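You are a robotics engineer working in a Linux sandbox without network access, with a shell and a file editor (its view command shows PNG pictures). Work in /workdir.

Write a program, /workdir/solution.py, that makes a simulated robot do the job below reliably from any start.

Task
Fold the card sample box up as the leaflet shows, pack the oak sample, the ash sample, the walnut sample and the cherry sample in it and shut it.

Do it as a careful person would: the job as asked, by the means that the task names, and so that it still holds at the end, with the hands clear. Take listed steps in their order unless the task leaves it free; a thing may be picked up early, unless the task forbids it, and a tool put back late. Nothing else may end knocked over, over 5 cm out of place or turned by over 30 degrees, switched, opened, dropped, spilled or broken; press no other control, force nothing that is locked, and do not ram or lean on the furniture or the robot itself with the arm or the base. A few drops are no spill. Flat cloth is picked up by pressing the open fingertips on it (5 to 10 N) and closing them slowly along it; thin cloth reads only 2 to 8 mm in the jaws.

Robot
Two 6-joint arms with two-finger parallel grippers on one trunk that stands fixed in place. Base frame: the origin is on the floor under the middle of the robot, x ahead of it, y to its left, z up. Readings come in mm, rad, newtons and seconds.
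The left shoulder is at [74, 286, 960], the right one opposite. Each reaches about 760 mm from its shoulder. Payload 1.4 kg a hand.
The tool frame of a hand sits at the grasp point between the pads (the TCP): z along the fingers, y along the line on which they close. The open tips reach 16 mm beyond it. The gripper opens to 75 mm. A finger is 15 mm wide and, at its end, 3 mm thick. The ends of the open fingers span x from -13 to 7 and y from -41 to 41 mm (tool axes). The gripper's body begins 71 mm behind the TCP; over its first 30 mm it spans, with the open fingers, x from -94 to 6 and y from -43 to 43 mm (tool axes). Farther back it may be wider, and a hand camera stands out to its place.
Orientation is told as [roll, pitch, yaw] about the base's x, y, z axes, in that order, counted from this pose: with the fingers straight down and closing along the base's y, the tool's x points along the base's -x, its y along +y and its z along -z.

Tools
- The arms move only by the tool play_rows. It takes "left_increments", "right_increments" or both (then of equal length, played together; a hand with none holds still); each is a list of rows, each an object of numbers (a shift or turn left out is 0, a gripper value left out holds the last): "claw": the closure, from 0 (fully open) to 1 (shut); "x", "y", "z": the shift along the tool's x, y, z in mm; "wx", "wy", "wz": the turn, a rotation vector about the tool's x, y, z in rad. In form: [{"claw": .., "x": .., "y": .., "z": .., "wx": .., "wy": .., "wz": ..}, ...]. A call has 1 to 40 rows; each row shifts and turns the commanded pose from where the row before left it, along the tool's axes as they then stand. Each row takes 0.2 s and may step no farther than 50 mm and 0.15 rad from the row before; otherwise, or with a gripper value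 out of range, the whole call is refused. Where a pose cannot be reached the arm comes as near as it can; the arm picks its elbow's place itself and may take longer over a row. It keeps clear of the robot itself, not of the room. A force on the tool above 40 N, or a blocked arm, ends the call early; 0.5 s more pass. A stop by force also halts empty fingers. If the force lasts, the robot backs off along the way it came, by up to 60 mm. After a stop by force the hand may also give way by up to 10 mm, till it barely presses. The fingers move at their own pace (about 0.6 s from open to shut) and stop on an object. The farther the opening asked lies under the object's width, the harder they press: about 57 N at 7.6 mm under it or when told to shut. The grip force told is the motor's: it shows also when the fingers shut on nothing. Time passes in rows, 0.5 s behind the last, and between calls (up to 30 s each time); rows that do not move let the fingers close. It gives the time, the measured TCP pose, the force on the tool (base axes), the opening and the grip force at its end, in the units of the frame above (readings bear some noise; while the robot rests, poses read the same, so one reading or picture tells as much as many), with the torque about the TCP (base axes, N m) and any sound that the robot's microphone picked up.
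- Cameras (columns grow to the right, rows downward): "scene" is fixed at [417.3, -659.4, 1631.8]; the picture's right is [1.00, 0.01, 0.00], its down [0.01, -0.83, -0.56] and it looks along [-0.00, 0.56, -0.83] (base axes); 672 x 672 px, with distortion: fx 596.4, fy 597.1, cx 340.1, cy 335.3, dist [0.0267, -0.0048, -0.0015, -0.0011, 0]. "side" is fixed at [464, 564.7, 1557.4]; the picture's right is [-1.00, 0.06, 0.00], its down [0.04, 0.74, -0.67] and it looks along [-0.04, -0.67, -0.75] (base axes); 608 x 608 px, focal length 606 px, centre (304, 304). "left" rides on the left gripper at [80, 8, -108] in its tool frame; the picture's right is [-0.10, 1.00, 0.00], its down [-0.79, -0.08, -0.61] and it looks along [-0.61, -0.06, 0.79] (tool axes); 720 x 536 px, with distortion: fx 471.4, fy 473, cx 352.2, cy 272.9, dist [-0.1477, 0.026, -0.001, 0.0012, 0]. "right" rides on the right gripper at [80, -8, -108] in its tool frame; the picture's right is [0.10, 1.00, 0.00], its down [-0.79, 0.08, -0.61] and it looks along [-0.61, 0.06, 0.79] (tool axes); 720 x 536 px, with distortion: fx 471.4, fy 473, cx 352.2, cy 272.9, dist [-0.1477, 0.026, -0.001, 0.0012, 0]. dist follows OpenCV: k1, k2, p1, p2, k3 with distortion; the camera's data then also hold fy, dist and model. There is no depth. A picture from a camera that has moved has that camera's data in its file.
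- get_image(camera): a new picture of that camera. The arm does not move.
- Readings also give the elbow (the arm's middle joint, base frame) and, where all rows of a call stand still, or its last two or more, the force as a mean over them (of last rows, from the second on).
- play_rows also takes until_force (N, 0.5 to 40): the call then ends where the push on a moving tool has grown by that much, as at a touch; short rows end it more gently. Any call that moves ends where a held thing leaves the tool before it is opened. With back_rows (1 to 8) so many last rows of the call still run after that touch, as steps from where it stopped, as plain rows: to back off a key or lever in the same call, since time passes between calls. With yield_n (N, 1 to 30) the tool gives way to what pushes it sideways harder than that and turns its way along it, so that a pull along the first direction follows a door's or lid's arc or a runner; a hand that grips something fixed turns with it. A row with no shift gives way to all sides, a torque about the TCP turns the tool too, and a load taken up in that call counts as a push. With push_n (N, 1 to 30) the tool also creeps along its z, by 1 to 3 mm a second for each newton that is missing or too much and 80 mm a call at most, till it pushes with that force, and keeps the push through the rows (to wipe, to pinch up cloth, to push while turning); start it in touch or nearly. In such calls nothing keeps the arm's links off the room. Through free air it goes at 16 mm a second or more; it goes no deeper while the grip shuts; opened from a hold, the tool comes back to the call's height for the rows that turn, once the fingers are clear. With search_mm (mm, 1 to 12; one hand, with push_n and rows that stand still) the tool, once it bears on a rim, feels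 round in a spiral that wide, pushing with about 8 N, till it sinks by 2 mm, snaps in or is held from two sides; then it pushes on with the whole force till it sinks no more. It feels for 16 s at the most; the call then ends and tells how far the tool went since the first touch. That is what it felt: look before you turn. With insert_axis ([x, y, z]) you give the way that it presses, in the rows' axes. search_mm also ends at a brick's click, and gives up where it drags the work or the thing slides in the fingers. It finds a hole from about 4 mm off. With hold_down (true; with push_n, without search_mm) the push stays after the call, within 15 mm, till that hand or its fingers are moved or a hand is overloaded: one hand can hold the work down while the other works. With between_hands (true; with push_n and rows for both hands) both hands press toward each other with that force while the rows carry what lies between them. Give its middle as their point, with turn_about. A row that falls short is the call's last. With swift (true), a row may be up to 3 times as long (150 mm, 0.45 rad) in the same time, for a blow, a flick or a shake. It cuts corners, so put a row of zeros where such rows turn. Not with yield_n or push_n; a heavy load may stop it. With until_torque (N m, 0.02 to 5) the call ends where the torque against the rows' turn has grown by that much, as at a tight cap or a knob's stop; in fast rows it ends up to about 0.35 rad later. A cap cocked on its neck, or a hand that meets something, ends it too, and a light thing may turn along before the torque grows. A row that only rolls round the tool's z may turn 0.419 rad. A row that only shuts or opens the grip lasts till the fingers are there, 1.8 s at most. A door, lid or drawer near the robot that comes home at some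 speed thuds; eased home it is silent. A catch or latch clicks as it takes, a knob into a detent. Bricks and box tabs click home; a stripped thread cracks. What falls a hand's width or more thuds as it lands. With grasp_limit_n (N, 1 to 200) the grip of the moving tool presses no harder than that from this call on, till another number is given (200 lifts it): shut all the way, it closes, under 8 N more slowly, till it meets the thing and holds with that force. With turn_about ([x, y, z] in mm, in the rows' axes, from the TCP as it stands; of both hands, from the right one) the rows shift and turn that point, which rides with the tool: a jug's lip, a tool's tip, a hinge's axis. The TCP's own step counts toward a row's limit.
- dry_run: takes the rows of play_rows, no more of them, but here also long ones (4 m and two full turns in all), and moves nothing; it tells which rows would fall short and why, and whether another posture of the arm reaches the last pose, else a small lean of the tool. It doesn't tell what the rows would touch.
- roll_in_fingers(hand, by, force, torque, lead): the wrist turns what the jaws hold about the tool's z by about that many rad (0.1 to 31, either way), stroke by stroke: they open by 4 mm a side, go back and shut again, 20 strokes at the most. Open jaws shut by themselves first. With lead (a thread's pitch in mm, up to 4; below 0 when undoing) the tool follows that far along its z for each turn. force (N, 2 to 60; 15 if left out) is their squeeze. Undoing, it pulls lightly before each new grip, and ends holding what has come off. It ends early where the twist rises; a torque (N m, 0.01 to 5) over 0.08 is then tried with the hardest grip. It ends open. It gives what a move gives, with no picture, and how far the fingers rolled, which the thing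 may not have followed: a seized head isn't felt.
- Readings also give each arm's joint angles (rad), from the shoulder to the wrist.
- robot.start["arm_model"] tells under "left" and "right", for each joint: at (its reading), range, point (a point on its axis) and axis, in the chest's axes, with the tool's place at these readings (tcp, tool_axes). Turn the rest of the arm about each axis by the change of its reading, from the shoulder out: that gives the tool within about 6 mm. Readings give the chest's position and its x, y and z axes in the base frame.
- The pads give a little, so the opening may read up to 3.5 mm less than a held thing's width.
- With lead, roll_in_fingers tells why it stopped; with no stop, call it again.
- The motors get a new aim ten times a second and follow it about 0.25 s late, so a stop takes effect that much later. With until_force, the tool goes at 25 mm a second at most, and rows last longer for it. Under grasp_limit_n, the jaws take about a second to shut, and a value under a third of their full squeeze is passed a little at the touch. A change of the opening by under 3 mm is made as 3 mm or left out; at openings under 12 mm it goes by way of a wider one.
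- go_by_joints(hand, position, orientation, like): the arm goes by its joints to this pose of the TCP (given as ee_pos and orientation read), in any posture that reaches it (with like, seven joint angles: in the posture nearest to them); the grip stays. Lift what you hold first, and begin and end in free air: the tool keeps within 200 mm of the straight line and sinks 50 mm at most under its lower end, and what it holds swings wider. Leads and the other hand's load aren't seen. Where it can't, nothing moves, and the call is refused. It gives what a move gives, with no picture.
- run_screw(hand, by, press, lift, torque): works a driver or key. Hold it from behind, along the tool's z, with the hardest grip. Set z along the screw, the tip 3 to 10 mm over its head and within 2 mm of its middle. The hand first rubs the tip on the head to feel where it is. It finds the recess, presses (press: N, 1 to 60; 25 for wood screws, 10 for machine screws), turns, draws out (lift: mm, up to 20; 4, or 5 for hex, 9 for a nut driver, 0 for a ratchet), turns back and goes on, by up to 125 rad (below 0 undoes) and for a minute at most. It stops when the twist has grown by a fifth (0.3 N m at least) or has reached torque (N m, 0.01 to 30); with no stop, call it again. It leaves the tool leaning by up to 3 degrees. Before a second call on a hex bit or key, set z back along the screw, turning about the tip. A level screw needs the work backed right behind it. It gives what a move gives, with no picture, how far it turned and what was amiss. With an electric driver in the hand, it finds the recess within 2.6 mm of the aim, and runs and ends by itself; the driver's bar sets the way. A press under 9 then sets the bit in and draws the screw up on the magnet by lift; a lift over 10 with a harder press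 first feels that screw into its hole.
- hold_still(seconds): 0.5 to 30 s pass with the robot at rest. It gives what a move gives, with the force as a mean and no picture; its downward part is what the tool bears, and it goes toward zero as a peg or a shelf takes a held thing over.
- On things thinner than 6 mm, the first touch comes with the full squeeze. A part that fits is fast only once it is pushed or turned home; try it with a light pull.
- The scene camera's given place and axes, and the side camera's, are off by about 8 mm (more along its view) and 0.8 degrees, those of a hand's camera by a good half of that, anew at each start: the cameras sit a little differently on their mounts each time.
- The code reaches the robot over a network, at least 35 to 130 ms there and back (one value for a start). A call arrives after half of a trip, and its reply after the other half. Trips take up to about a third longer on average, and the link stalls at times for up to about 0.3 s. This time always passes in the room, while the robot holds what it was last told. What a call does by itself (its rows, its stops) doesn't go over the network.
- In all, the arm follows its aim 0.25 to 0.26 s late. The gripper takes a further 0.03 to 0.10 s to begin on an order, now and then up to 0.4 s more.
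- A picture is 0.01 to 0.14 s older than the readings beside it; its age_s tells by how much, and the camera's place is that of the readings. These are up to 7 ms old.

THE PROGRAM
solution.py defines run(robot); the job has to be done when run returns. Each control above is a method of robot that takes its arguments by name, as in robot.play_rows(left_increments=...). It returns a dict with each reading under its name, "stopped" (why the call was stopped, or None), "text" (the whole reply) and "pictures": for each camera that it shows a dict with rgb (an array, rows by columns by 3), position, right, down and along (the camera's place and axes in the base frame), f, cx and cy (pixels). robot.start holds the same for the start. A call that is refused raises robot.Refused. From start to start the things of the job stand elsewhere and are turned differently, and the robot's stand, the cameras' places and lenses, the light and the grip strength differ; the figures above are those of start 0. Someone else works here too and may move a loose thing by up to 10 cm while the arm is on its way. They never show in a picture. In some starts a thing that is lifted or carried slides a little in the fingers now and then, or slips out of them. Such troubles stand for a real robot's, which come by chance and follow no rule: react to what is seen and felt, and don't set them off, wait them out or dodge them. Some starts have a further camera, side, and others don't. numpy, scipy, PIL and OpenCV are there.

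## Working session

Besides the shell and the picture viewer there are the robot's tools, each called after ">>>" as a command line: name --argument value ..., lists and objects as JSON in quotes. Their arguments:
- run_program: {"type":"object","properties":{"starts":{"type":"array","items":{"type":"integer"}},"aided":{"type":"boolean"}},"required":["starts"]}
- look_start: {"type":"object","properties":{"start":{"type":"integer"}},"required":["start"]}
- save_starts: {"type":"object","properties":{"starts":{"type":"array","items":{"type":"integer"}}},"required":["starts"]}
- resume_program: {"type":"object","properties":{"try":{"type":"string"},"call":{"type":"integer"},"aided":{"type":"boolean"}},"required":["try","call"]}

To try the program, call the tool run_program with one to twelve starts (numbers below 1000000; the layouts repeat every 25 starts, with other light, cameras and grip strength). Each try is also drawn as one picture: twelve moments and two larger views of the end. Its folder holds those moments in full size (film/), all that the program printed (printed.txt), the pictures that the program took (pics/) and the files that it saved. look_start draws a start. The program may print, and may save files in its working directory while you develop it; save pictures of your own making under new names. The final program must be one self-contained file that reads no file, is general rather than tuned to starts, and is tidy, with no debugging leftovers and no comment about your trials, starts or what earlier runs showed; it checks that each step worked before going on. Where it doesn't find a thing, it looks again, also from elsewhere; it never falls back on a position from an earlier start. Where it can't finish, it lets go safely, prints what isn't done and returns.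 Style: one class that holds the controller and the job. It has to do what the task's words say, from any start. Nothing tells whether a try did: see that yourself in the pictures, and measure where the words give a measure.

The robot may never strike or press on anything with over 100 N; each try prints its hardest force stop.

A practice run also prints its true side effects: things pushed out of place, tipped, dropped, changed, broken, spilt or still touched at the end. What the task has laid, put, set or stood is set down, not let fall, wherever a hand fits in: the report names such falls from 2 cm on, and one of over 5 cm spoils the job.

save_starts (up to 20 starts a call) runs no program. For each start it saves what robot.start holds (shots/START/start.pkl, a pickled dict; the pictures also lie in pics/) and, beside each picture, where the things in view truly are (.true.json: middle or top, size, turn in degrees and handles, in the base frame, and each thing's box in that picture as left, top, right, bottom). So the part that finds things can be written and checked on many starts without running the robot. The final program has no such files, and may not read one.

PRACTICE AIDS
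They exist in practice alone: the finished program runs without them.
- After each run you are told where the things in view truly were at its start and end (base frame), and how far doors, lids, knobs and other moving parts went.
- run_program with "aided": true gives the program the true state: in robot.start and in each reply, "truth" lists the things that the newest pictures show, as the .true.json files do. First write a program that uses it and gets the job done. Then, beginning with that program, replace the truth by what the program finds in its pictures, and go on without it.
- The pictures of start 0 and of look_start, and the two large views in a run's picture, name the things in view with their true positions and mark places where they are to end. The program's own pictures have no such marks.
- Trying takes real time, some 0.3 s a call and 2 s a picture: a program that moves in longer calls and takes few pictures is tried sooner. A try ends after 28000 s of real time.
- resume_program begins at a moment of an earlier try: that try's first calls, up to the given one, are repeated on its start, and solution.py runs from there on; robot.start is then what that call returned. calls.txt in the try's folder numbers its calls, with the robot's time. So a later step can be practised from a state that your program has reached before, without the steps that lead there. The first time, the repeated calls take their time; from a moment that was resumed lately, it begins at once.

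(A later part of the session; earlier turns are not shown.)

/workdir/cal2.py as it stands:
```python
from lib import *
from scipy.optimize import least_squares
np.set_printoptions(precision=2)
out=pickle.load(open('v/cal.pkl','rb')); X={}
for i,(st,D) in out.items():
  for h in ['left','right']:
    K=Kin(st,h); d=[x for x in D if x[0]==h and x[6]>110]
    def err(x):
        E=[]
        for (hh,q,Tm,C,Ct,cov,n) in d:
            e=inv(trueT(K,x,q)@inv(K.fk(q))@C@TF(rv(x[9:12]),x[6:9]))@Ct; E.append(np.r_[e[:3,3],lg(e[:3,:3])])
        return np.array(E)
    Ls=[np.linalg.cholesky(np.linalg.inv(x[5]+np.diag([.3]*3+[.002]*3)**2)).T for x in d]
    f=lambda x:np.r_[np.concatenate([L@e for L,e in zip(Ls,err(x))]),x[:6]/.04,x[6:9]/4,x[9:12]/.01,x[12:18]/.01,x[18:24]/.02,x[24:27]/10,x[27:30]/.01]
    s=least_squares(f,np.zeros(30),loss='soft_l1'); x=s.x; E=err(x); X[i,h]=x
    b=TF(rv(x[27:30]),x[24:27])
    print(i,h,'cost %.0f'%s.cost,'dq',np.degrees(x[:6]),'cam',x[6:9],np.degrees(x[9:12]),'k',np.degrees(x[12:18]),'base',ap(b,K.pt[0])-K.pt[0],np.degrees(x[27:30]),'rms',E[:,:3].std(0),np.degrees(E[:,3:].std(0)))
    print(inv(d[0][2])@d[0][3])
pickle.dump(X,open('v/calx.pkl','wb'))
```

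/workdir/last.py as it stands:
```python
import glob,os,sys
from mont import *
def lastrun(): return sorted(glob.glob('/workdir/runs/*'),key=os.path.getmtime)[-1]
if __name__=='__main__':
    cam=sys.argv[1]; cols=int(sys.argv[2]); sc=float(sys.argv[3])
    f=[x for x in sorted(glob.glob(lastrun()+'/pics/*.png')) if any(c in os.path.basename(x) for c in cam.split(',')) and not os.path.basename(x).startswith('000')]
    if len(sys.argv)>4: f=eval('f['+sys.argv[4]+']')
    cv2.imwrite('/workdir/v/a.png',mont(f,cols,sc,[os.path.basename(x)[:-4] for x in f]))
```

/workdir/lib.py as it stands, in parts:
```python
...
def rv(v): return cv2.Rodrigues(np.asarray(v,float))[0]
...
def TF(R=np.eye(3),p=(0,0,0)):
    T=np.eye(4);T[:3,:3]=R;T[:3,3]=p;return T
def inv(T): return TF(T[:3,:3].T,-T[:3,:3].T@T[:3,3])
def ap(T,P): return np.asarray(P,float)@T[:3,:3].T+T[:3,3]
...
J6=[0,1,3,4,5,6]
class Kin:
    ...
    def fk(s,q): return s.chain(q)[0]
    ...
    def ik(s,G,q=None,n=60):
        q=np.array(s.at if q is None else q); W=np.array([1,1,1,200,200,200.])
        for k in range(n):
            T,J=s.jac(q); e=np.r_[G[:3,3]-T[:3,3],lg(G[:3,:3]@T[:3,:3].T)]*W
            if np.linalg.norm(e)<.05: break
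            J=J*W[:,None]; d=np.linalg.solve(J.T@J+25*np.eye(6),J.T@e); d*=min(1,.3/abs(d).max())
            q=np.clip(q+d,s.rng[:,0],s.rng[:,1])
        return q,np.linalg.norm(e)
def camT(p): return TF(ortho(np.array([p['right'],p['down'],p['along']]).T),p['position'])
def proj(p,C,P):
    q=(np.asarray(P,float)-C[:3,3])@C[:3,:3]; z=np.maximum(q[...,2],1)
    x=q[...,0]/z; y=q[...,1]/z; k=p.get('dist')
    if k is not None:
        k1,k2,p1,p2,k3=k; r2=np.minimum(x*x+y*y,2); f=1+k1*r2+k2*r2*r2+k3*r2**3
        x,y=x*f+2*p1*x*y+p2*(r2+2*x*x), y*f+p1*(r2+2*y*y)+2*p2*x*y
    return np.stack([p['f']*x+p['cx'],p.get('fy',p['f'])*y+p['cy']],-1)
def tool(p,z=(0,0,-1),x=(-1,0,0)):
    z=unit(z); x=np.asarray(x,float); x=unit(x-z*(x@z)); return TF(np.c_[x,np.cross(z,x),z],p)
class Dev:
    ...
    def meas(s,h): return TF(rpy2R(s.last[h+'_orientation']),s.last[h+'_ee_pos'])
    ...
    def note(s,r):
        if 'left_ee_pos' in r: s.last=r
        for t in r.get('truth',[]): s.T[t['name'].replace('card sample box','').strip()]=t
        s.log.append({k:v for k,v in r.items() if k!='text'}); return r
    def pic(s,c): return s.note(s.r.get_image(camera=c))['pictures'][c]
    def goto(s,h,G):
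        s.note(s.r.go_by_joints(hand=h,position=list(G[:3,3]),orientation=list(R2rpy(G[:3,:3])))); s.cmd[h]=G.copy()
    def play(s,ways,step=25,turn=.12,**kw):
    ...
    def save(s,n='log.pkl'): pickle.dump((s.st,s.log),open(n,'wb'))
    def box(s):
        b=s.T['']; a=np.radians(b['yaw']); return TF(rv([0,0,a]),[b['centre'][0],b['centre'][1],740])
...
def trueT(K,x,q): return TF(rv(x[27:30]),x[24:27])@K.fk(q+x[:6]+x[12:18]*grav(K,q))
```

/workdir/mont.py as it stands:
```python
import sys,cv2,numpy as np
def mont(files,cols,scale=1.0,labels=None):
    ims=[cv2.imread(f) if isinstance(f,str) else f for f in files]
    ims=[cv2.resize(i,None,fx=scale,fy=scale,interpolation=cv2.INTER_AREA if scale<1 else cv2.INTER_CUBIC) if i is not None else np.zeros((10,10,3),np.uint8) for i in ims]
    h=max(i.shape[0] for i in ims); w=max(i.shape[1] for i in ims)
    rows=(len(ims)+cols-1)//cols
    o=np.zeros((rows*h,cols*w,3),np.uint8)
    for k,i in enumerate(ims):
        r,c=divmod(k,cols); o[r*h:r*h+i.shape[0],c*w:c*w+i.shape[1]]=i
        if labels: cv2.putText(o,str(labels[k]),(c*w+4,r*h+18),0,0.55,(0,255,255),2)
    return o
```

View /workdir/v/a.png

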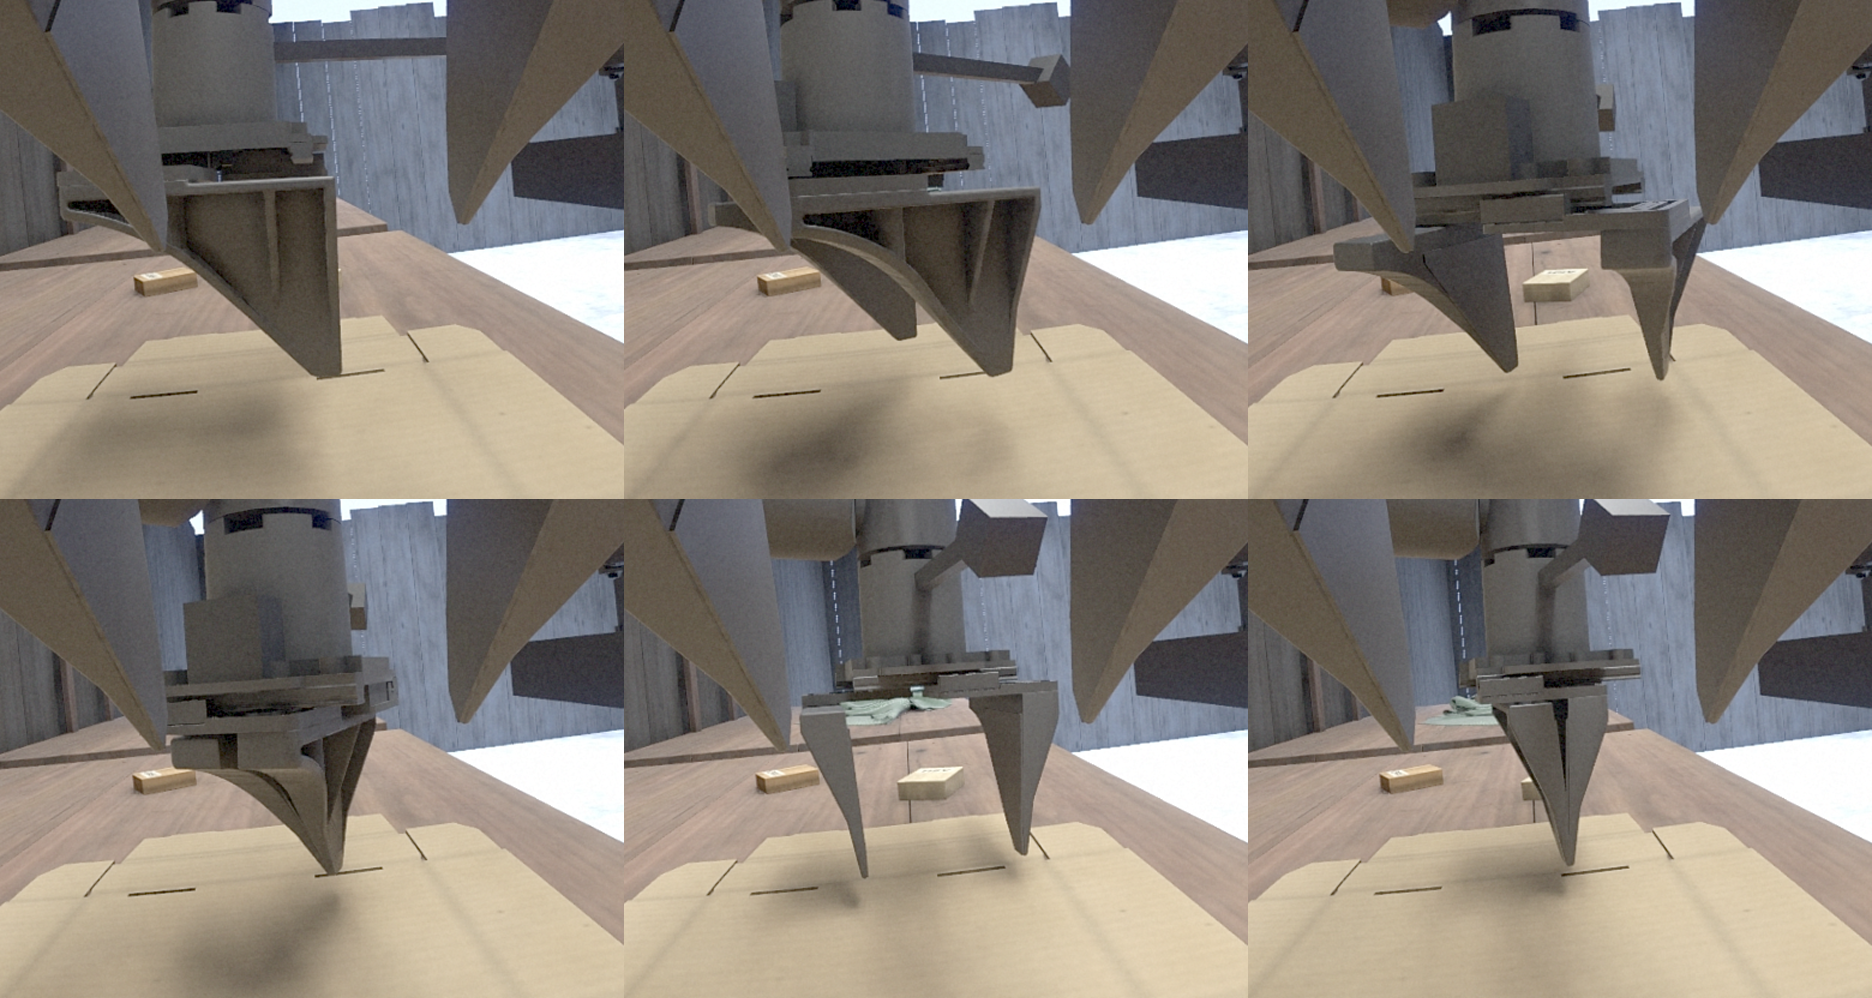

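```bash
cd /workdir; python3 -c "
from last import *
from lib import *
st,log=pickle.load(open(lastrun()+'/log.pkl','rb')); X=pickle.load(open('v/calx.pkl','rb'))
K={h:Kin(st,h) for h in ['left','right']}; V=[]
for r in log[1:]:
    if 'left_ee_pos' in r: last=r
    if 'left' in r['pictures']:
        p=r['pictures']['left']; ql,qr=[np.array(last[h+'_joint angles'])[J6] for h in K]; x=X[1,'left']
        C=trueT(K['left'],x,ql)@inv(K['left'].fk(ql))@camT(p)@TF(rv(x[9:12]),x[6:9]); T=trueT(K['right'],X[1,'right'],qr); V.append((p,C,T))
def view(k,f,a0,a1):
    p,C,T=V[k]; S=4; A,Z=np.meshgrid(np.arange(a0,a1,1/S),np.arange(-130,30,1/S))
    uv=proj(p,C,ap(T,f(A,Z))).astype(np.float32); im=cv2.remap(p['rgb'][...,::-1],uv[...,0],uv[...,1],cv2.INTER_CUBIC); im=(255*(im/255)**.55).astype(np.uint8)
    for a in range(a0,a1,10): im[::3,(a-a0)*S]=(0,0,255) if a else (0,255,0); cv2.putText(im,str(a),((a-a0)*S,10),0,.35,(0,255,255))
    for z in range(-130,30,10): im[(z+130)*S,::3]=(0,0,255) if z else (0,255,0); cv2.putText(im,str(z),(0,(z+130)*S),0,.35,(0,255,255))
    return im
ims=[view(1,lambda A,Z:np.stack([A,A*0+5,Z],-1),-110,30),view(8,lambda A,Z:np.stack([A*0+6,A,Z],-1),-70,70),view(9,lambda A,Z:np.stack([A*0+6,A,Z],-1),-70,70)]
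cv2.imwrite('v/a.png',mont(ims,3))"
```

```text
(no output)
```

View /workdir/v/a.png

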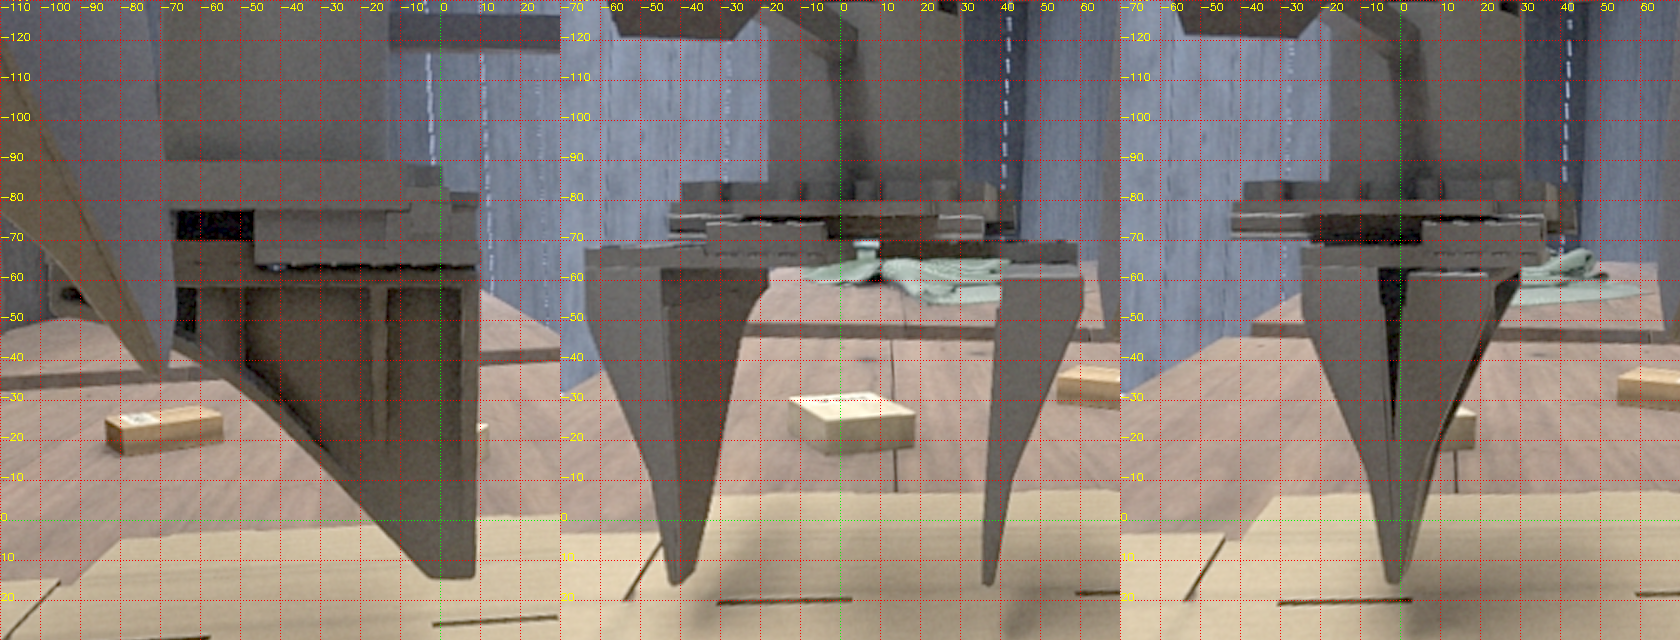

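```bash
cd /workdir
cat >> lib.py <<'E'
class Exp(Dev):
    def __init__(s,robot,start=1):
        super().__init__(robot); s.note(robot.start); X=pickle.load(open('/workdir/v/calx.pkl','rb')); s.X={h:X[start,h] for h in s.kin}
        s.seed={h:s.q(h) for h in s.kin}
    def true(s,h): return trueT(s.kin[h],s.X[h],s.q(h))@inv(s.kin[h].fk(s.q(h)))@s.meas(h)
    def tip(s,h): return ap(inv(s.B),ap(s.true(h),[0,0,16]))
    def c(s,h,G):
        K=s.kin[h]; q=s.seed[h]; C=G
        for k in range(3):
            q,e=K.ik(C,q); C=G@inv(trueT(K,s.X[h],q))@K.fk(q)
        if e>1: print('UNREACH',h,G[:3,3],e,q)
        else: s.seed[h]=q
        return C
    def P(s,h,p,z=(0,0,-1),x=(-1,0,0),at=(0,0,16)): return s.c(h,s.B@tool(p,z,x)@TF(p=-np.array(at,float)))
    def state(s,tag='',hs=('left','right')):
        ab=lambda n:''.join(w[0] for w in n.split())+('f' if n.endswith('flap') else '')
        r=s.log[-1]; T={t['name'].replace('card sample box','').strip():t for t in r.get('truth',[])}
        b=T.get('',s.T['']); 
        o=' '.join('%s=%.0f'%(ab(n),t['now']) for n,t in sorted(T.items()) if abs(t.get('now',0))>.7)
        print(tag,'|',' '.join('%s %s F%s'%(h[0],s.tip(h),np.round(s.last[h+'_ft_force']).astype(int)) for h in hs),'| box',np.array(b['centre']).astype(int),int(b['yaw']),b['tilt'],o,s.last.get('sound',''))
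E
cat > solution.py <<'E'
import sys; sys.path.insert(0,'/workdir')
from lib import *
def run(robot):
    d=Exp(robot); d.B=d.box(); L,R='left','right'
    d.goto(L,tool([300,250,980])); d.goto(R,tool([300,-300,980]))
    d.pic('scene')
    zl=[0,-.5,-1]; xl=[0,1,0]
    d.goto(L,d.P(L,[0,55,100],zl,[-1,.6,0])); d.play({L:[(d.P(L,[0,55,15],zl,[-1,.6,0]),1)]}); d.state('above')
    for z in [5,0,-5,-10]: d.play({L:[d.P(L,[0,55,z],zl,[-1,.6,0])]}); d.state('L %d'%z)
    zr=[.55,0,-1]; xr=[0,-1,0]
    d.goto(R,d.P(R,[-155,-30,100],zr,xr)); d.play({R:[(d.P(R,[-155,-30,15],zr,xr),1)]}); d.state('above')
    for z in [4,0,-3]: d.play({R:[d.P(R,[-155,-30,z],zr,xr)]}); d.state('R %d'%z,[R])
    d.pic('scene');d.pic('right');d.pic('side')
    for u in [-145,-140,-136,-132]: d.play({R:[d.P(R,[u,-30,-3],zr,xr)]}); d.state('R u%d'%u,[R])
    d.pic('right')
    for u,z in [(-131,2),(-130,6),(-128,10),(-124,16),(-118,22),(-110,28),(-100,32),(-90,34),(-80,34),(-70,30),(-80,34),(-100,32),(-120,25),(-150,15)]:
        d.play({R:[d.P(R,[u,-30,z],zr,xr)]}); d.state('R %d %d'%(u,z),[R])
        if z in(10,30,15): d.pic('right');d.pic('side')
    for k in range(3): d.note(robot.hold_still(seconds=10)); d.state('wait',[])
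    d.pic('side');d.state('end')
    d.save()
E
```

```text
(no output)
```

>>> run_program --starts '[1]' --aided true

```text
start 1: the program ran to its end; ended at 62 s after 46 calls; force stops 0; side effects: sample box is still touched; picture: runs/008_start1/film.png
truly, at the start (base frame, mm): card sample box middle [467.0, 1.0, 741.0], turned -1.0 degrees; oak sample middle [578.0, -382.0, 748.0], turned 118.0 degrees; card sample box inside top [467.0, 3.0, 743.0], turned -1.0 degrees; ash sample middle [425.0, -283.0, 748.0], turned -22.0 degrees; walnut sample middle [309.0, 160.0, 748.0], turned -68.0 degrees; cherry sample middle [510.0, 429.0, 748.0], turned 1.0 degrees; card sample box left back ear middle [352.0, 102.0, 741.0], turned to 0.0 degrees (shut 90.0, open 0.0); card sample box left side middle [351.0, 2.0, 741.0], turned to 0.0 degrees (shut 90.0, open 0.0); card sample box left lid wing middle [363.0, 201.0, 741.0], turned to 0.0 degrees (shut 90.0, open 0.0); card sample box back wall middle [467.0, 102.0, 741.0], turned to -0.0 degrees (shut 90.0, open 0.0); card sample box left front ear middle [350.0, -101.0, 741.0], turned to -0.0 degrees (shut 90.0, open 0.0); card sample box lid middle [468.0, 197.0, 741.0], turned to 0.0 degrees (shut 90.0, open 0.0); card sample box wall top middle [465.0, -127.0, 741.0], turned to -0.0 degrees (shut 90.0, open 0.0); card sample box inner wall middle [465.0, -154.0, 741.0], turned to 0.0 degrees (shut 90.0, open 0.0); card sample box front wall middle [466.0, -100.0, 741.0], turned to -0.0 degrees (shut 90.0, open 0.0); card sample box lid flap middle [469.0, 288.0, 741.0], turned to 0.0 degrees (shut 90.0, open 0.0)
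truly, at the end (base frame, mm): card sample box middle [470.0, -1.0, 741.0], turned 1.0 degrees; oak sample middle [578.0, -382.0, 748.0], turned 118.0 degrees; card sample box inside top [470.0, 1.0, 743.0], turned 1.0 degrees; ash sample middle [425.0, -283.0, 748.0], turned -22.0 degrees; walnut sample middle [309.0, 160.0, 748.0], turned -68.0 degrees; cherry sample middle [510.0, 429.0, 748.0], turned 1.0 degrees; card sample box back wall middle [469.0, 100.0, 741.0], turned to 0.0 degrees (shut 90.0, open 0.0); card sample box left side middle [354.0, -2.0, 741.0], turned to 0.0 degrees (shut 90.0, open 0.0); card sample box left front ear middle [355.0, -104.0, 742.0], turned to 0.0 degrees (shut 90.0, open 0.0); card sample box right back ear middle [584.0, 101.0, 742.0], turned to 0.0 degrees (shut 90.0, open 0.0); card sample box left back ear middle [353.0, 98.0, 742.0], turned to 0.0 degrees (shut 90.0, open 0.0); card sample box right side middle [585.0, 1.0, 742.0], turned to 0.0 degrees (shut 90.0, open 0.0); card sample box lid middle [467.0, 196.0, 741.0], turned to -0.0 degrees (shut 90.0, open 0.0); card sample box front wall middle [471.0, -101.0, 741.0], turned to -0.0 degrees (shut 90.0, open 0.0); card sample box right lid wing middle [573.0, 200.0, 742.0], turned to 0.0 degrees (shut 90.0, open 0.0); card sample box left lid wing middle [362.0, 198.0, 742.0], turned to 0.0 degrees (shut 90.0, open 0.0)
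truly, parts that move: card sample box left back ear turns from 90 (shut) to 0 (open) degrees: 0 at the start, 0 to 0 on the way, 0 at the end; card sample box left side turns from 90 (shut) to 0 (open) degrees: 0 at the start, 0 to 0 on the way, 0 at the end; card sample box left lid wing turns from 90 (shut) to 0 (open) degrees: 0 at the start, 0 to 0 on the way, 0 at the end; card sample box back wall turns from 90 (shut) to 0 (open) degrees: -0 at the start, -0 to -0 on the way, 0 at the end; card sample box left front ear turns from 90 (shut) to 0 (open) degrees: -0 at the start, -0 to -0 on the way, 0 at the end; card sample box lid turns from 90 (shut) to 0 (open) degrees: 0 at the start, 0 to 0 on the way, -0 at the end; card sample box wall top turns from 90 (shut) to 0 (open) degrees: -0 at the start, -0 to -0 on the way, -0 at the end; card sample box inner wall turns from 90 (shut) to 0 (open) degrees: 0 at the start, 0 to 0 on the way, -0 at the end
above | l [ 3.7 56.2 23.1] F[2 0 2] r [-159.  -302.3  224.2] F[4 2 2] | box [467   1 741] -1 0  
L 5 | l [ 2.5 56.1 12.4] F[1 0 2] r [-159.1 -302.3  224.2] F[2 1 1] | box [467   1 741] -1 0  
L 0 | l [ 3.7 55.7  8.4] F[ 0 -1  2] r [-159.1 -302.3  224.2] F[2 0 1] | box [467   1 741] -1 0  
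L -5 | l [ 3.8 55.7  3.6] F[1 0 3] r [-159.2 -302.3  224.1] F[3 1 1] | box [467   1 741] -1 0  
L -10 | l [ 3.7 55.7  3.2] F[-2  1  4] r [-159.3 -302.3  224.1] F[3 0 1] | box [467   1 741] -1 0  
above | l [ 3.7 55.2  3.3] F[-2  2  4] r [-154.9  -26.8   20.7] F[1 1 2] | box [467   1 741] -1 0  
R 4 | r [-154.9  -26.3    8.8] F[0 1 2] | box [467   1 741] -1 0  
R 0 | r [-155.2  -26.4    3.8] F[0 0 2] | box [467   1 741] -1 0  
R -3 | r [-155.4  -26.5    2.2] F[0 0 3] | box [467   1 741] -1 0  
R u-145 | r [-150.2  -29.2    2.2] F[-2 -3  3] | box [467   1 741] -1 0  
R u-140 | r [-147.1  -29.7    1.7] F[-5 -3  5] | box [467   1 741] -1 0  
R u-136 | r [-141.9  -30.7    2.1] F[-2  0  2] | box [467   0 741] -1 0  
R u-132 | r [-138.1  -31.6    1.9] F[-5 -4  4] | box [467   0 741] 0 0  
R -131 2 | r [-138.1  -31.6    2.2] F[-2 -2  2] | box [467   0 741] 0 0  
R -130 6 | r [-136.7  -32.7    2.4] F[-2 -2  0] | box [468   0 741] 0 0  
R -128 10 | r [-136.   -34.1    2.9] F[-2  0 -2] | box [469   0 741] 0 0  
R -124 16 | r [-128.5  -34.9    7.1] F[-1  0 -4] | box [470   0 741] 1 0  
R -118 22 | r [-122.   -32.9   13.3] F[-2 -3  0] | box [470   0 741] 1 0  
R -110 28 | r [-113.8  -34.8   18.8] F[ 0  2 -5] | box [470   0 741] 1 0  
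R -100 32 | r [-102.9  -33.5   25.3] F[-1 -2 -2] | box [470   0 741] 1 0  
R -90 34 | r [-91.3 -31.2  31.6] F[-2 -2 -1] | box [470   0 741] 1 0  
R -80 34 | r [-80.1 -29.7  37. ] F[-2 -2  0] | box [470   0 741] 1 0  
R -70 30 | r [-71.9 -32.6  33.5] F[-2 -4  1] | box [470   0 741] 1 0  
R -80 34 | r [-76.6 -30.2  33.1] F[ 3  2 -1] | box [470   0 741] 1 0  
R -100 32 | r [-100.1  -32.6   25.8] F[2 2 0] | box [470   0 741] 1 0  
R -120 25 | r [-121.2  -32.3   19.7] F[ 2  3 -3] | box [470   0 741] 1 0  
R -150 15 | r [-150.2  -32.    10.1] F[ 2  4 -1] | box [470   0 741] 1 0  
wait |  | box [470   0 741] 1 0  
wait |  | box [470  -1 741] 1 0  
wait |  | box [470  -1 741] 1 0  
end | l [ 4.7 53.7  3.1] F[0 1 5] r [-151.1  -32.1   10.9] F[ 0  2 -1] | box [470  -1 741] 1 0
```

```bash
cd /workdir; python3 last.py right,side 4 0.62; head -22 $(ls -dt runs/*|head -1)/printed.txt
```

```text
above | l [ 3.7 56.2 23.1] F[2 0 2] r [-159.  -302.3  224.2] F[4 2 2] | box [467   1 741] -1 0  
L 5 | l [ 2.5 56.1 12.4] F[1 0 2] r [-159.1 -302.3  224.2] F[2 1 1] | box [467   1 741] -1 0  
L 0 | l [ 3.7 55.7  8.4] F[ 0 -1  2] r [-159.1 -302.3  224.2] F[2 0 1] | box [467   1 741] -1 0  
L -5 | l [ 3.8 55.7  3.6] F[1 0 3] r [-159.2 -302.3  224.1] F[3 1 1] | box [467   1 741] -1 0  
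L -10 | l [ 3.7 55.7  3.2] F[-2  1  4] r [-159.3 -302.3  224.1] F[3 0 1] | box [467   1 741] -1 0  
above | l [ 3.7 55.2  3.3] F[-2  2  4] r [-154.9  -26.8   20.7] F[1 1 2] | box [467   1 741] -1 0  
R 4 | r [-154.9  -26.3    8.8] F[0 1 2] | box [467   1 741] -1 0  
R 0 | r [-155.2  -26.4    3.8] F[0 0 2] | box [467   1 741] -1 0  
R -3 | r [-155.4  -26.5    2.2] F[0 0 3] | box [467   1 741] -1 0  
R u-145 | r [-150.2  -29.2    2.2] F[-2 -3  3] | box [467   1 741] -1 0  
R u-140 | r [-147.1  -29.7    1.7] F[-5 -3  5] | box [467   1 741] -1 0  
R u-136 | r [-141.9  -30.7    2.1] F[-2  0  2] | box [467   0 741] -1 0  
R u-132 | r [-138.1  -31.6    1.9] F[-5 -4  4] | box [467   0 741] 0 0  
R -131 2 | r [-138.1  -31.6    2.2] F[-2 -2  2] | box [467   0 741] 0 0  
R -130 6 | r [-136.7  -32.7    2.4] F[-2 -2  0] | box [468   0 741] 0 0  
R -128 10 | r [-136.   -34.1    2.9] F[-2  0 -2] | box [469   0 741] 0 0  
R -124 16 | r [-128.5  -34.9    7.1] F[-1  0 -4] | box [470   0 741] 1 0  
R -118 22 | r [-122.   -32.9   13.3] F[-2 -3  0] | box [470   0 741] 1 0  
R -110 28 | r [-113.8  -34.8   18.8] F[ 0  2 -5] | box [470   0 741] 1 0  
R -100 32 | r [-102.9  -33.5   25.3] F[-1 -2 -2] | box [470   0 741] 1 0  
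R -90 34 | r [-91.3 -31.2  31.6] F[-2 -2 -1] | box [470   0 741] 1 0  
R -80 34 | r [-80.1 -29.7  37. ] F[-2 -2  0] | box [470   0 741] 1 0  
```

View /workdir/v/a.png

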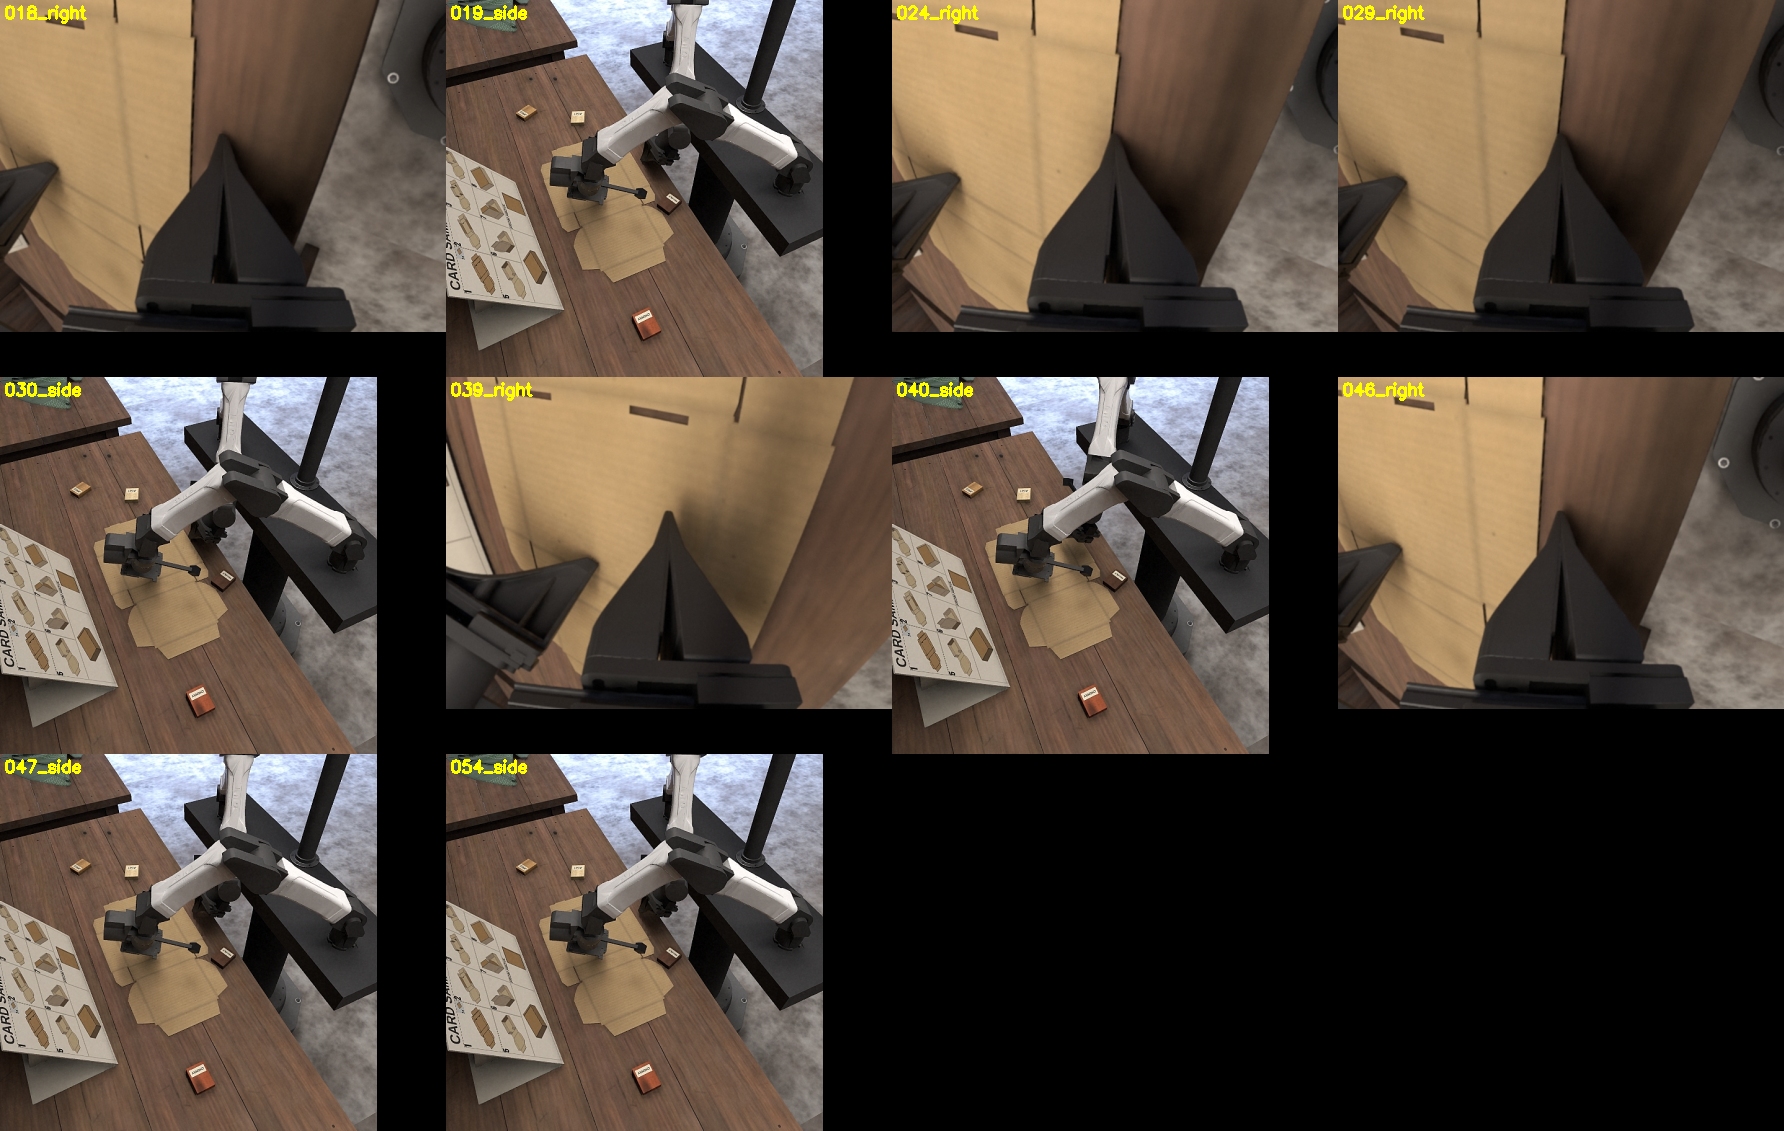

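```bash
cd /workdir; cat > solution.py <<'E'
import sys; sys.path.insert(0,'/workdir')
from lib import *
def run(robot):
    d=Exp(robot); d.B=d.box(); L,R='left','right'
    d.goto(L,tool([300,250,980])); d.goto(R,tool([300,-300,980]))
    d.pic('scene')
    zl=[0.2,0,-1]; xl=[-1,0,0]
    d.goto(L,d.P(L,[20,10,100],zl,xl)); d.play({L:[(d.P(L,[20,10,15],zl,xl),0)]})
    for z in [-5,-20,-30]: d.play({L:[d.P(L,[20,10,z],zl,xl)]}); d.state('L %d'%z,[L])
    zr=[.55,0,-1]; xr=[0,-1,0]
    d.goto(R,d.P(R,[-160,-20,100],zr,xr)); d.play({R:[(d.P(R,[-155,-10,15],zr,xr),1)]})
    for z in [-5]: d.play({R:[d.P(R,[-155,-10,z],zr,xr)]}); d.state('R %d'%z,[R])
    for u in [-135,-125]: d.play({R:[d.P(R,[u,-10,-5],zr,xr)]}); d.state('R u%d'%u,[R])
    d.pic('right')
    for u,z in [(-125,2),(-125,8),(-125,14),(-124,20),(-120,26),(-110,30),(-100,32),(-90,34),(-80,34),(-70,30),(-80,34),(-100,32),(-120,25),(-150,15)]:
        d.play({R:[d.P(R,[u,-10,z],zr,xr)]}); d.state('R %d %d'%(u,z),[R])
        if u in(-124,-70,-150): d.pic('right');d.pic('scene')
    for k in range(2): d.note(robot.hold_still(seconds=10)); d.state('wait',[])
    d.save()
E
```

```text
(no output)
```

>>> run_program --starts '[1]' --aided true

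```text
start 1: the program crashed; ended at 8 s after 9 calls; force stops 0; side effects: sample box is still touched; picture: runs/009_start1/film.png
truly, at the start (base frame, mm): card sample box middle [467.0, 1.0, 741.0], turned -1.0 degrees; oak sample middle [578.0, -382.0, 748.0], turned 118.0 degrees; card sample box inside top [467.0, 3.0, 743.0], turned -1.0 degrees; ash sample middle [425.0, -283.0, 748.0], turned -22.0 degrees; walnut sample middle [309.0, 160.0, 748.0], turned -68.0 degrees; cherry sample middle [510.0, 429.0, 748.0], turned 1.0 degrees; card sample box left back ear middle [352.0, 102.0, 741.0], turned to 0.0 degrees (shut 90.0, open 0.0); card sample box left side middle [351.0, 2.0, 741.0], turned to 0.0 degrees (shut 90.0, open 0.0); card sample box left lid wing middle [363.0, 201.0, 741.0], turned to 0.0 degrees (shut 90.0, open 0.0); card sample box back wall middle [467.0, 102.0, 741.0], turned to -0.0 degrees (shut 90.0, open 0.0); card sample box left front ear middle [350.0, -101.0, 741.0], turned to -0.0 degrees (shut 90.0, open 0.0); card sample box lid middle [468.0, 197.0, 741.0], turned to 0.0 degrees (shut 90.0, open 0.0); card sample box wall top middle [465.0, -127.0, 741.0], turned to -0.0 degrees (shut 90.0, open 0.0); card sample box inner wall middle [465.0, -154.0, 741.0], turned to 0.0 degrees (shut 90.0, open 0.0); card sample box front wall middle [466.0, -100.0, 741.0], turned to -0.0 degrees (shut 90.0, open 0.0); card sample box lid flap middle [469.0, 288.0, 741.0], turned to 0.0 degrees (shut 90.0, open 0.0)
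truly, at the end (base frame, mm): card sample box middle [467.0, 1.0, 741.0], turned -1.0 degrees; oak sample middle [578.0, -382.0, 748.0], turned 118.0 degrees; card sample box inside top [467.0, 3.0, 743.0], turned -1.0 degrees; ash sample middle [425.0, -283.0, 748.0], turned -22.0 degrees; walnut sample middle [309.0, 160.0, 748.0], turned -68.0 degrees; cherry sample middle [510.0, 429.0, 748.0], turned 1.0 degrees; card sample box back wall middle [467.0, 102.0, 741.0], turned to 0.0 degrees (shut 90.0, open 0.0); card sample box right side middle [582.0, 0.0, 741.0], turned to 0.0 degrees (shut 90.0, open 0.0); card sample box front wall middle [466.0, -100.0, 742.0], turned to -0.0 degrees (shut 90.0, open 0.0); card sample box right back ear middle [583.0, 100.0, 741.0], turned to 0.0 degrees (shut 90.0, open 0.0); card sample box left side middle [351.0, 2.0, 741.0], turned to 0.0 degrees (shut 90.0, open 0.0); card sample box wall top middle [465.0, -127.0, 742.0], turned to -0.0 degrees (shut 90.0, open 0.0); card sample box right front ear middle [581.0, -103.0, 742.0], turned to -0.0 degrees (shut 90.0, open 0.0); card sample box left back ear middle [352.0, 102.0, 741.0], turned to 0.0 degrees (shut 90.0, open 0.0); card sample box inner wall middle [465.0, -154.0, 742.0], turned to -0.0 degrees (shut 90.0, open 0.0); card sample box left front ear middle [350.0, -101.0, 742.0], turned to -0.0 degrees (shut 90.0, open 0.0)
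truly, parts that move: card sample box left back ear turns from 90 (shut) to 0 (open) degrees: 0 at the start, 0 to 0 on the way, 0 at the end; card sample box left side turns from 90 (shut) to 0 (open) degrees: 0 at the start, 0 to 0 on the way, 0 at the end; card sample box left lid wing turns from 90 (shut) to 0 (open) degrees: 0 at the start, 0 to 0 on the way, 0 at the end; card sample box back wall turns from 90 (shut) to 0 (open) degrees: -0 at the start, -0 to -0 on the way, 0 at the end; card sample box left front ear turns from 90 (shut) to 0 (open) degrees: -0 at the start, -0 to -0 on the way, -0 at the end; card sample box lid turns from 90 (shut) to 0 (open) degrees: 0 at the start, 0 to 0 on the way, 0 at the end; card sample box wall top turns from 90 (shut) to 0 (open) degrees: -0 at the start, -0 to -0 on the way, -0 at the end; card sample box inner wall turns from 90 (shut) to 0 (open) degrees: 0 at the start, 0 to 0 on the way, -0 at the end
L -5 | l [21.4  8.7  3.7] F[-6  3  1] | box [467   1 741] -1 0  
L -20 | l [21.5  7.6  2.3] F[ 3 -1  6] | box [467   1 741] -1 0  
L -30 | l [21.6  7.7  1.5] F[-1  1 10] | box [467   1 741] -1 0  
Traceback (most recent call last):
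  File "solution.py", line 11, in run
    d.goto(R,d.P(R,[-160,-20,100],zr,xr)); d.play({R:[(d.P(R,[-155,-10,15],zr,xr),1)]})
    ~~~~~~^^^^^^^^^^^^^^^^^^^^^^^^^^^^^^^
  File "/workdir/lib.py", line 66, in goto
    s.note(s.r.go_by_joints(hand=h,position=list(G[:3,3]),orientation=list(R2rpy(G[:3,:3])))); s.cmd[h]=G.copy()
           ~~~~~~~~~~~~~~~~^^^^^^^^^^^^^^^^^^^^^^^^^^^^^^^^^^^^^^^^^^^^^^^^^^^^^^^^^^^^^^^^^
Refused: it found no way there; nothing moved
```

```bash
cd /workdir; sed -i 's/zl=\[0.2,0,-1\]; xl=\[-1,0,0\]/zl=[0,-.3,-1]; xl=[0,1,0]/; s/\[20,10,/[30,10,/g; s/for z in \[-5,-20,-30\]/for z in [-5,-35]/' solution.py
```

```text
(no output)
```

>>> run_program --starts '[1]' --aided true

```text
start 1: the program crashed; ended at 7 s after 8 calls; force stops 0; side effects: sample box is still touched; picture: runs/010_start1/film.png
truly, at the start (base frame, mm): card sample box middle [467.0, 1.0, 741.0], turned -1.0 degrees; oak sample middle [578.0, -382.0, 748.0], turned 118.0 degrees; card sample box inside top [467.0, 3.0, 743.0], turned -1.0 degrees; ash sample middle [425.0, -283.0, 748.0], turned -22.0 degrees; walnut sample middle [309.0, 160.0, 748.0], turned -68.0 degrees; cherry sample middle [510.0, 429.0, 748.0], turned 1.0 degrees; card sample box left back ear middle [352.0, 102.0, 741.0], turned to 0.0 degrees (shut 90.0, open 0.0); card sample box left side middle [351.0, 2.0, 741.0], turned to 0.0 degrees (shut 90.0, open 0.0); card sample box left lid wing middle [363.0, 201.0, 741.0], turned to 0.0 degrees (shut 90.0, open 0.0); card sample box back wall middle [467.0, 102.0, 741.0], turned to -0.0 degrees (shut 90.0, open 0.0); card sample box left front ear middle [350.0, -101.0, 741.0], turned to -0.0 degrees (shut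 90.0, open 0.0); card sample box lid middle [468.0, 197.0, 741.0], turned to 0.0 degrees (shut 90.0, open 0.0); card sample box wall top middle [465.0, -127.0, 741.0], turned to -0.0 degrees (shut 90.0, open 0.0); card sample box inner wall middle [465.0, -154.0, 741.0], turned to 0.0 degrees (shut 90.0, open 0.0); card sample box front wall middle [466.0, -100.0, 741.0], turned to -0.0 degrees (shut 90.0, open 0.0); card sample box lid flap middle [469.0, 288.0, 741.0], turned to 0.0 degrees (shut 90.0, open 0.0)
truly, at the end (base frame, mm): card sample box middle [467.0, 1.0, 741.0], turned -1.0 degrees; oak sample middle [578.0, -382.0, 748.0], turned 118.0 degrees; card sample box inside top [467.0, 3.0, 743.0], turned -1.0 degrees; ash sample middle [425.0, -283.0, 748.0], turned -22.0 degrees; walnut sample middle [309.0, 160.0, 748.0], turned -68.0 degrees; cherry sample middle [510.0, 429.0, 748.0], turned 1.0 degrees; card sample box right side middle [582.0, 0.0, 741.0], turned to 0.0 degrees (shut 90.0, open 0.0); card sample box back wall middle [467.0, 102.0, 741.0], turned to 0.0 degrees (shut 90.0, open 0.0); card sample box right back ear middle [583.0, 100.0, 741.0], turned to 0.0 degrees (shut 90.0, open 0.0); card sample box front wall middle [466.0, -100.0, 741.0], turned to -0.0 degrees (shut 90.0, open 0.0); card sample box right front ear middle [581.0, -103.0, 742.0], turned to -0.0 degrees (shut 90.0, open 0.0); card sample box wall top middle [465.0, -127.0, 742.0], turned to -0.0 degrees (shut 90.0, open 0.0); card sample box left side middle [351.0, 2.0, 741.0], turned to 0.0 degrees (shut 90.0, open 0.0); card sample box left back ear middle [352.0, 102.0, 741.0], turned to 0.0 degrees (shut 90.0, open 0.0); card sample box inner wall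 middle [465.0, -154.0, 742.0], turned to -0.0 degrees (shut 90.0, open 0.0); card sample box lid middle [468.0, 197.0, 741.0], turned to -0.0 degrees (shut 90.0, open 0.0)
truly, parts that move: card sample box left back ear turns from 90 (shut) to 0 (open) degrees: 0 at the start, 0 to 0 on the way, 0 at the end; card sample box left side turns from 90 (shut) to 0 (open) degrees: 0 at the start, 0 to 0 on the way, 0 at the end; card sample box left lid wing turns from 90 (shut) to 0 (open) degrees: 0 at the start, 0 to 0 on the way, 0 at the end; card sample box back wall turns from 90 (shut) to 0 (open) degrees: -0 at the start, -0 to -0 on the way, 0 at the end; card sample box left front ear turns from 90 (shut) to 0 (open) degrees: -0 at the start, -0 to -0 on the way, -0 at the end; card sample box lid turns from 90 (shut) to 0 (open) degrees: 0 at the start, 0 to 0 on the way, -0 at the end; card sample box wall top turns from 90 (shut) to 0 (open) degrees: -0 at the start, -0 to -0 on the way, -0 at the end; card sample box inner wall turns from 90 (shut) to 0 (open) degrees: 0 at the start, 0 to 0 on the way, -0 at the end
L -5 | l [32.8 10.5  4. ] F[ 3 -1  1] | box [467   1 741] -1 0  
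L -35 | l [32.2  9.9  1.5] F[-7  4 11] | box [467   1 741] -1 0  
Traceback (most recent call last):
  File "solution.py", line 11, in run
    d.goto(R,d.P(R,[-160,-20,100],zr,xr)); d.play({R:[(d.P(R,[-155,-10,15],zr,xr),1)]})
    ~~~~~~^^^^^^^^^^^^^^^^^^^^^^^^^^^^^^^
  File "/workdir/lib.py", line 66, in goto
    s.note(s.r.go_by_joints(hand=h,position=list(G[:3,3]),orientation=list(R2rpy(G[:3,:3])))); s.cmd[h]=G.copy()
           ~~~~~~~~~~~~~~~~^^^^^^^^^^^^^^^^^^^^^^^^^^^^^^^^^^^^^^^^^^^^^^^^^^^^^^^^^^^^^^^^^
Refused: it found no way there; nothing moved
```

```bash
cd /workdir; sed -i 's/d.goto(R,d.P(R,\[-160,-20,100\],zr,xr));/d.play({R:[d.P(R,[-160,-120,100],zr,xr),d.P(R,[-160,-20,60],zr,xr)]}); print(d.log[-1].keys());/' solution.py; grep -n "print" solution.py
```

```text
11:    d.play({R:[d.P(R,[-160,-120,100],zr,xr),d.P(R,[-160,-20,60],zr,xr)]}); print(d.log[-1].keys()); d.play({R:[(d.P(R,[-155,-10,15],zr,xr),1)]})
```

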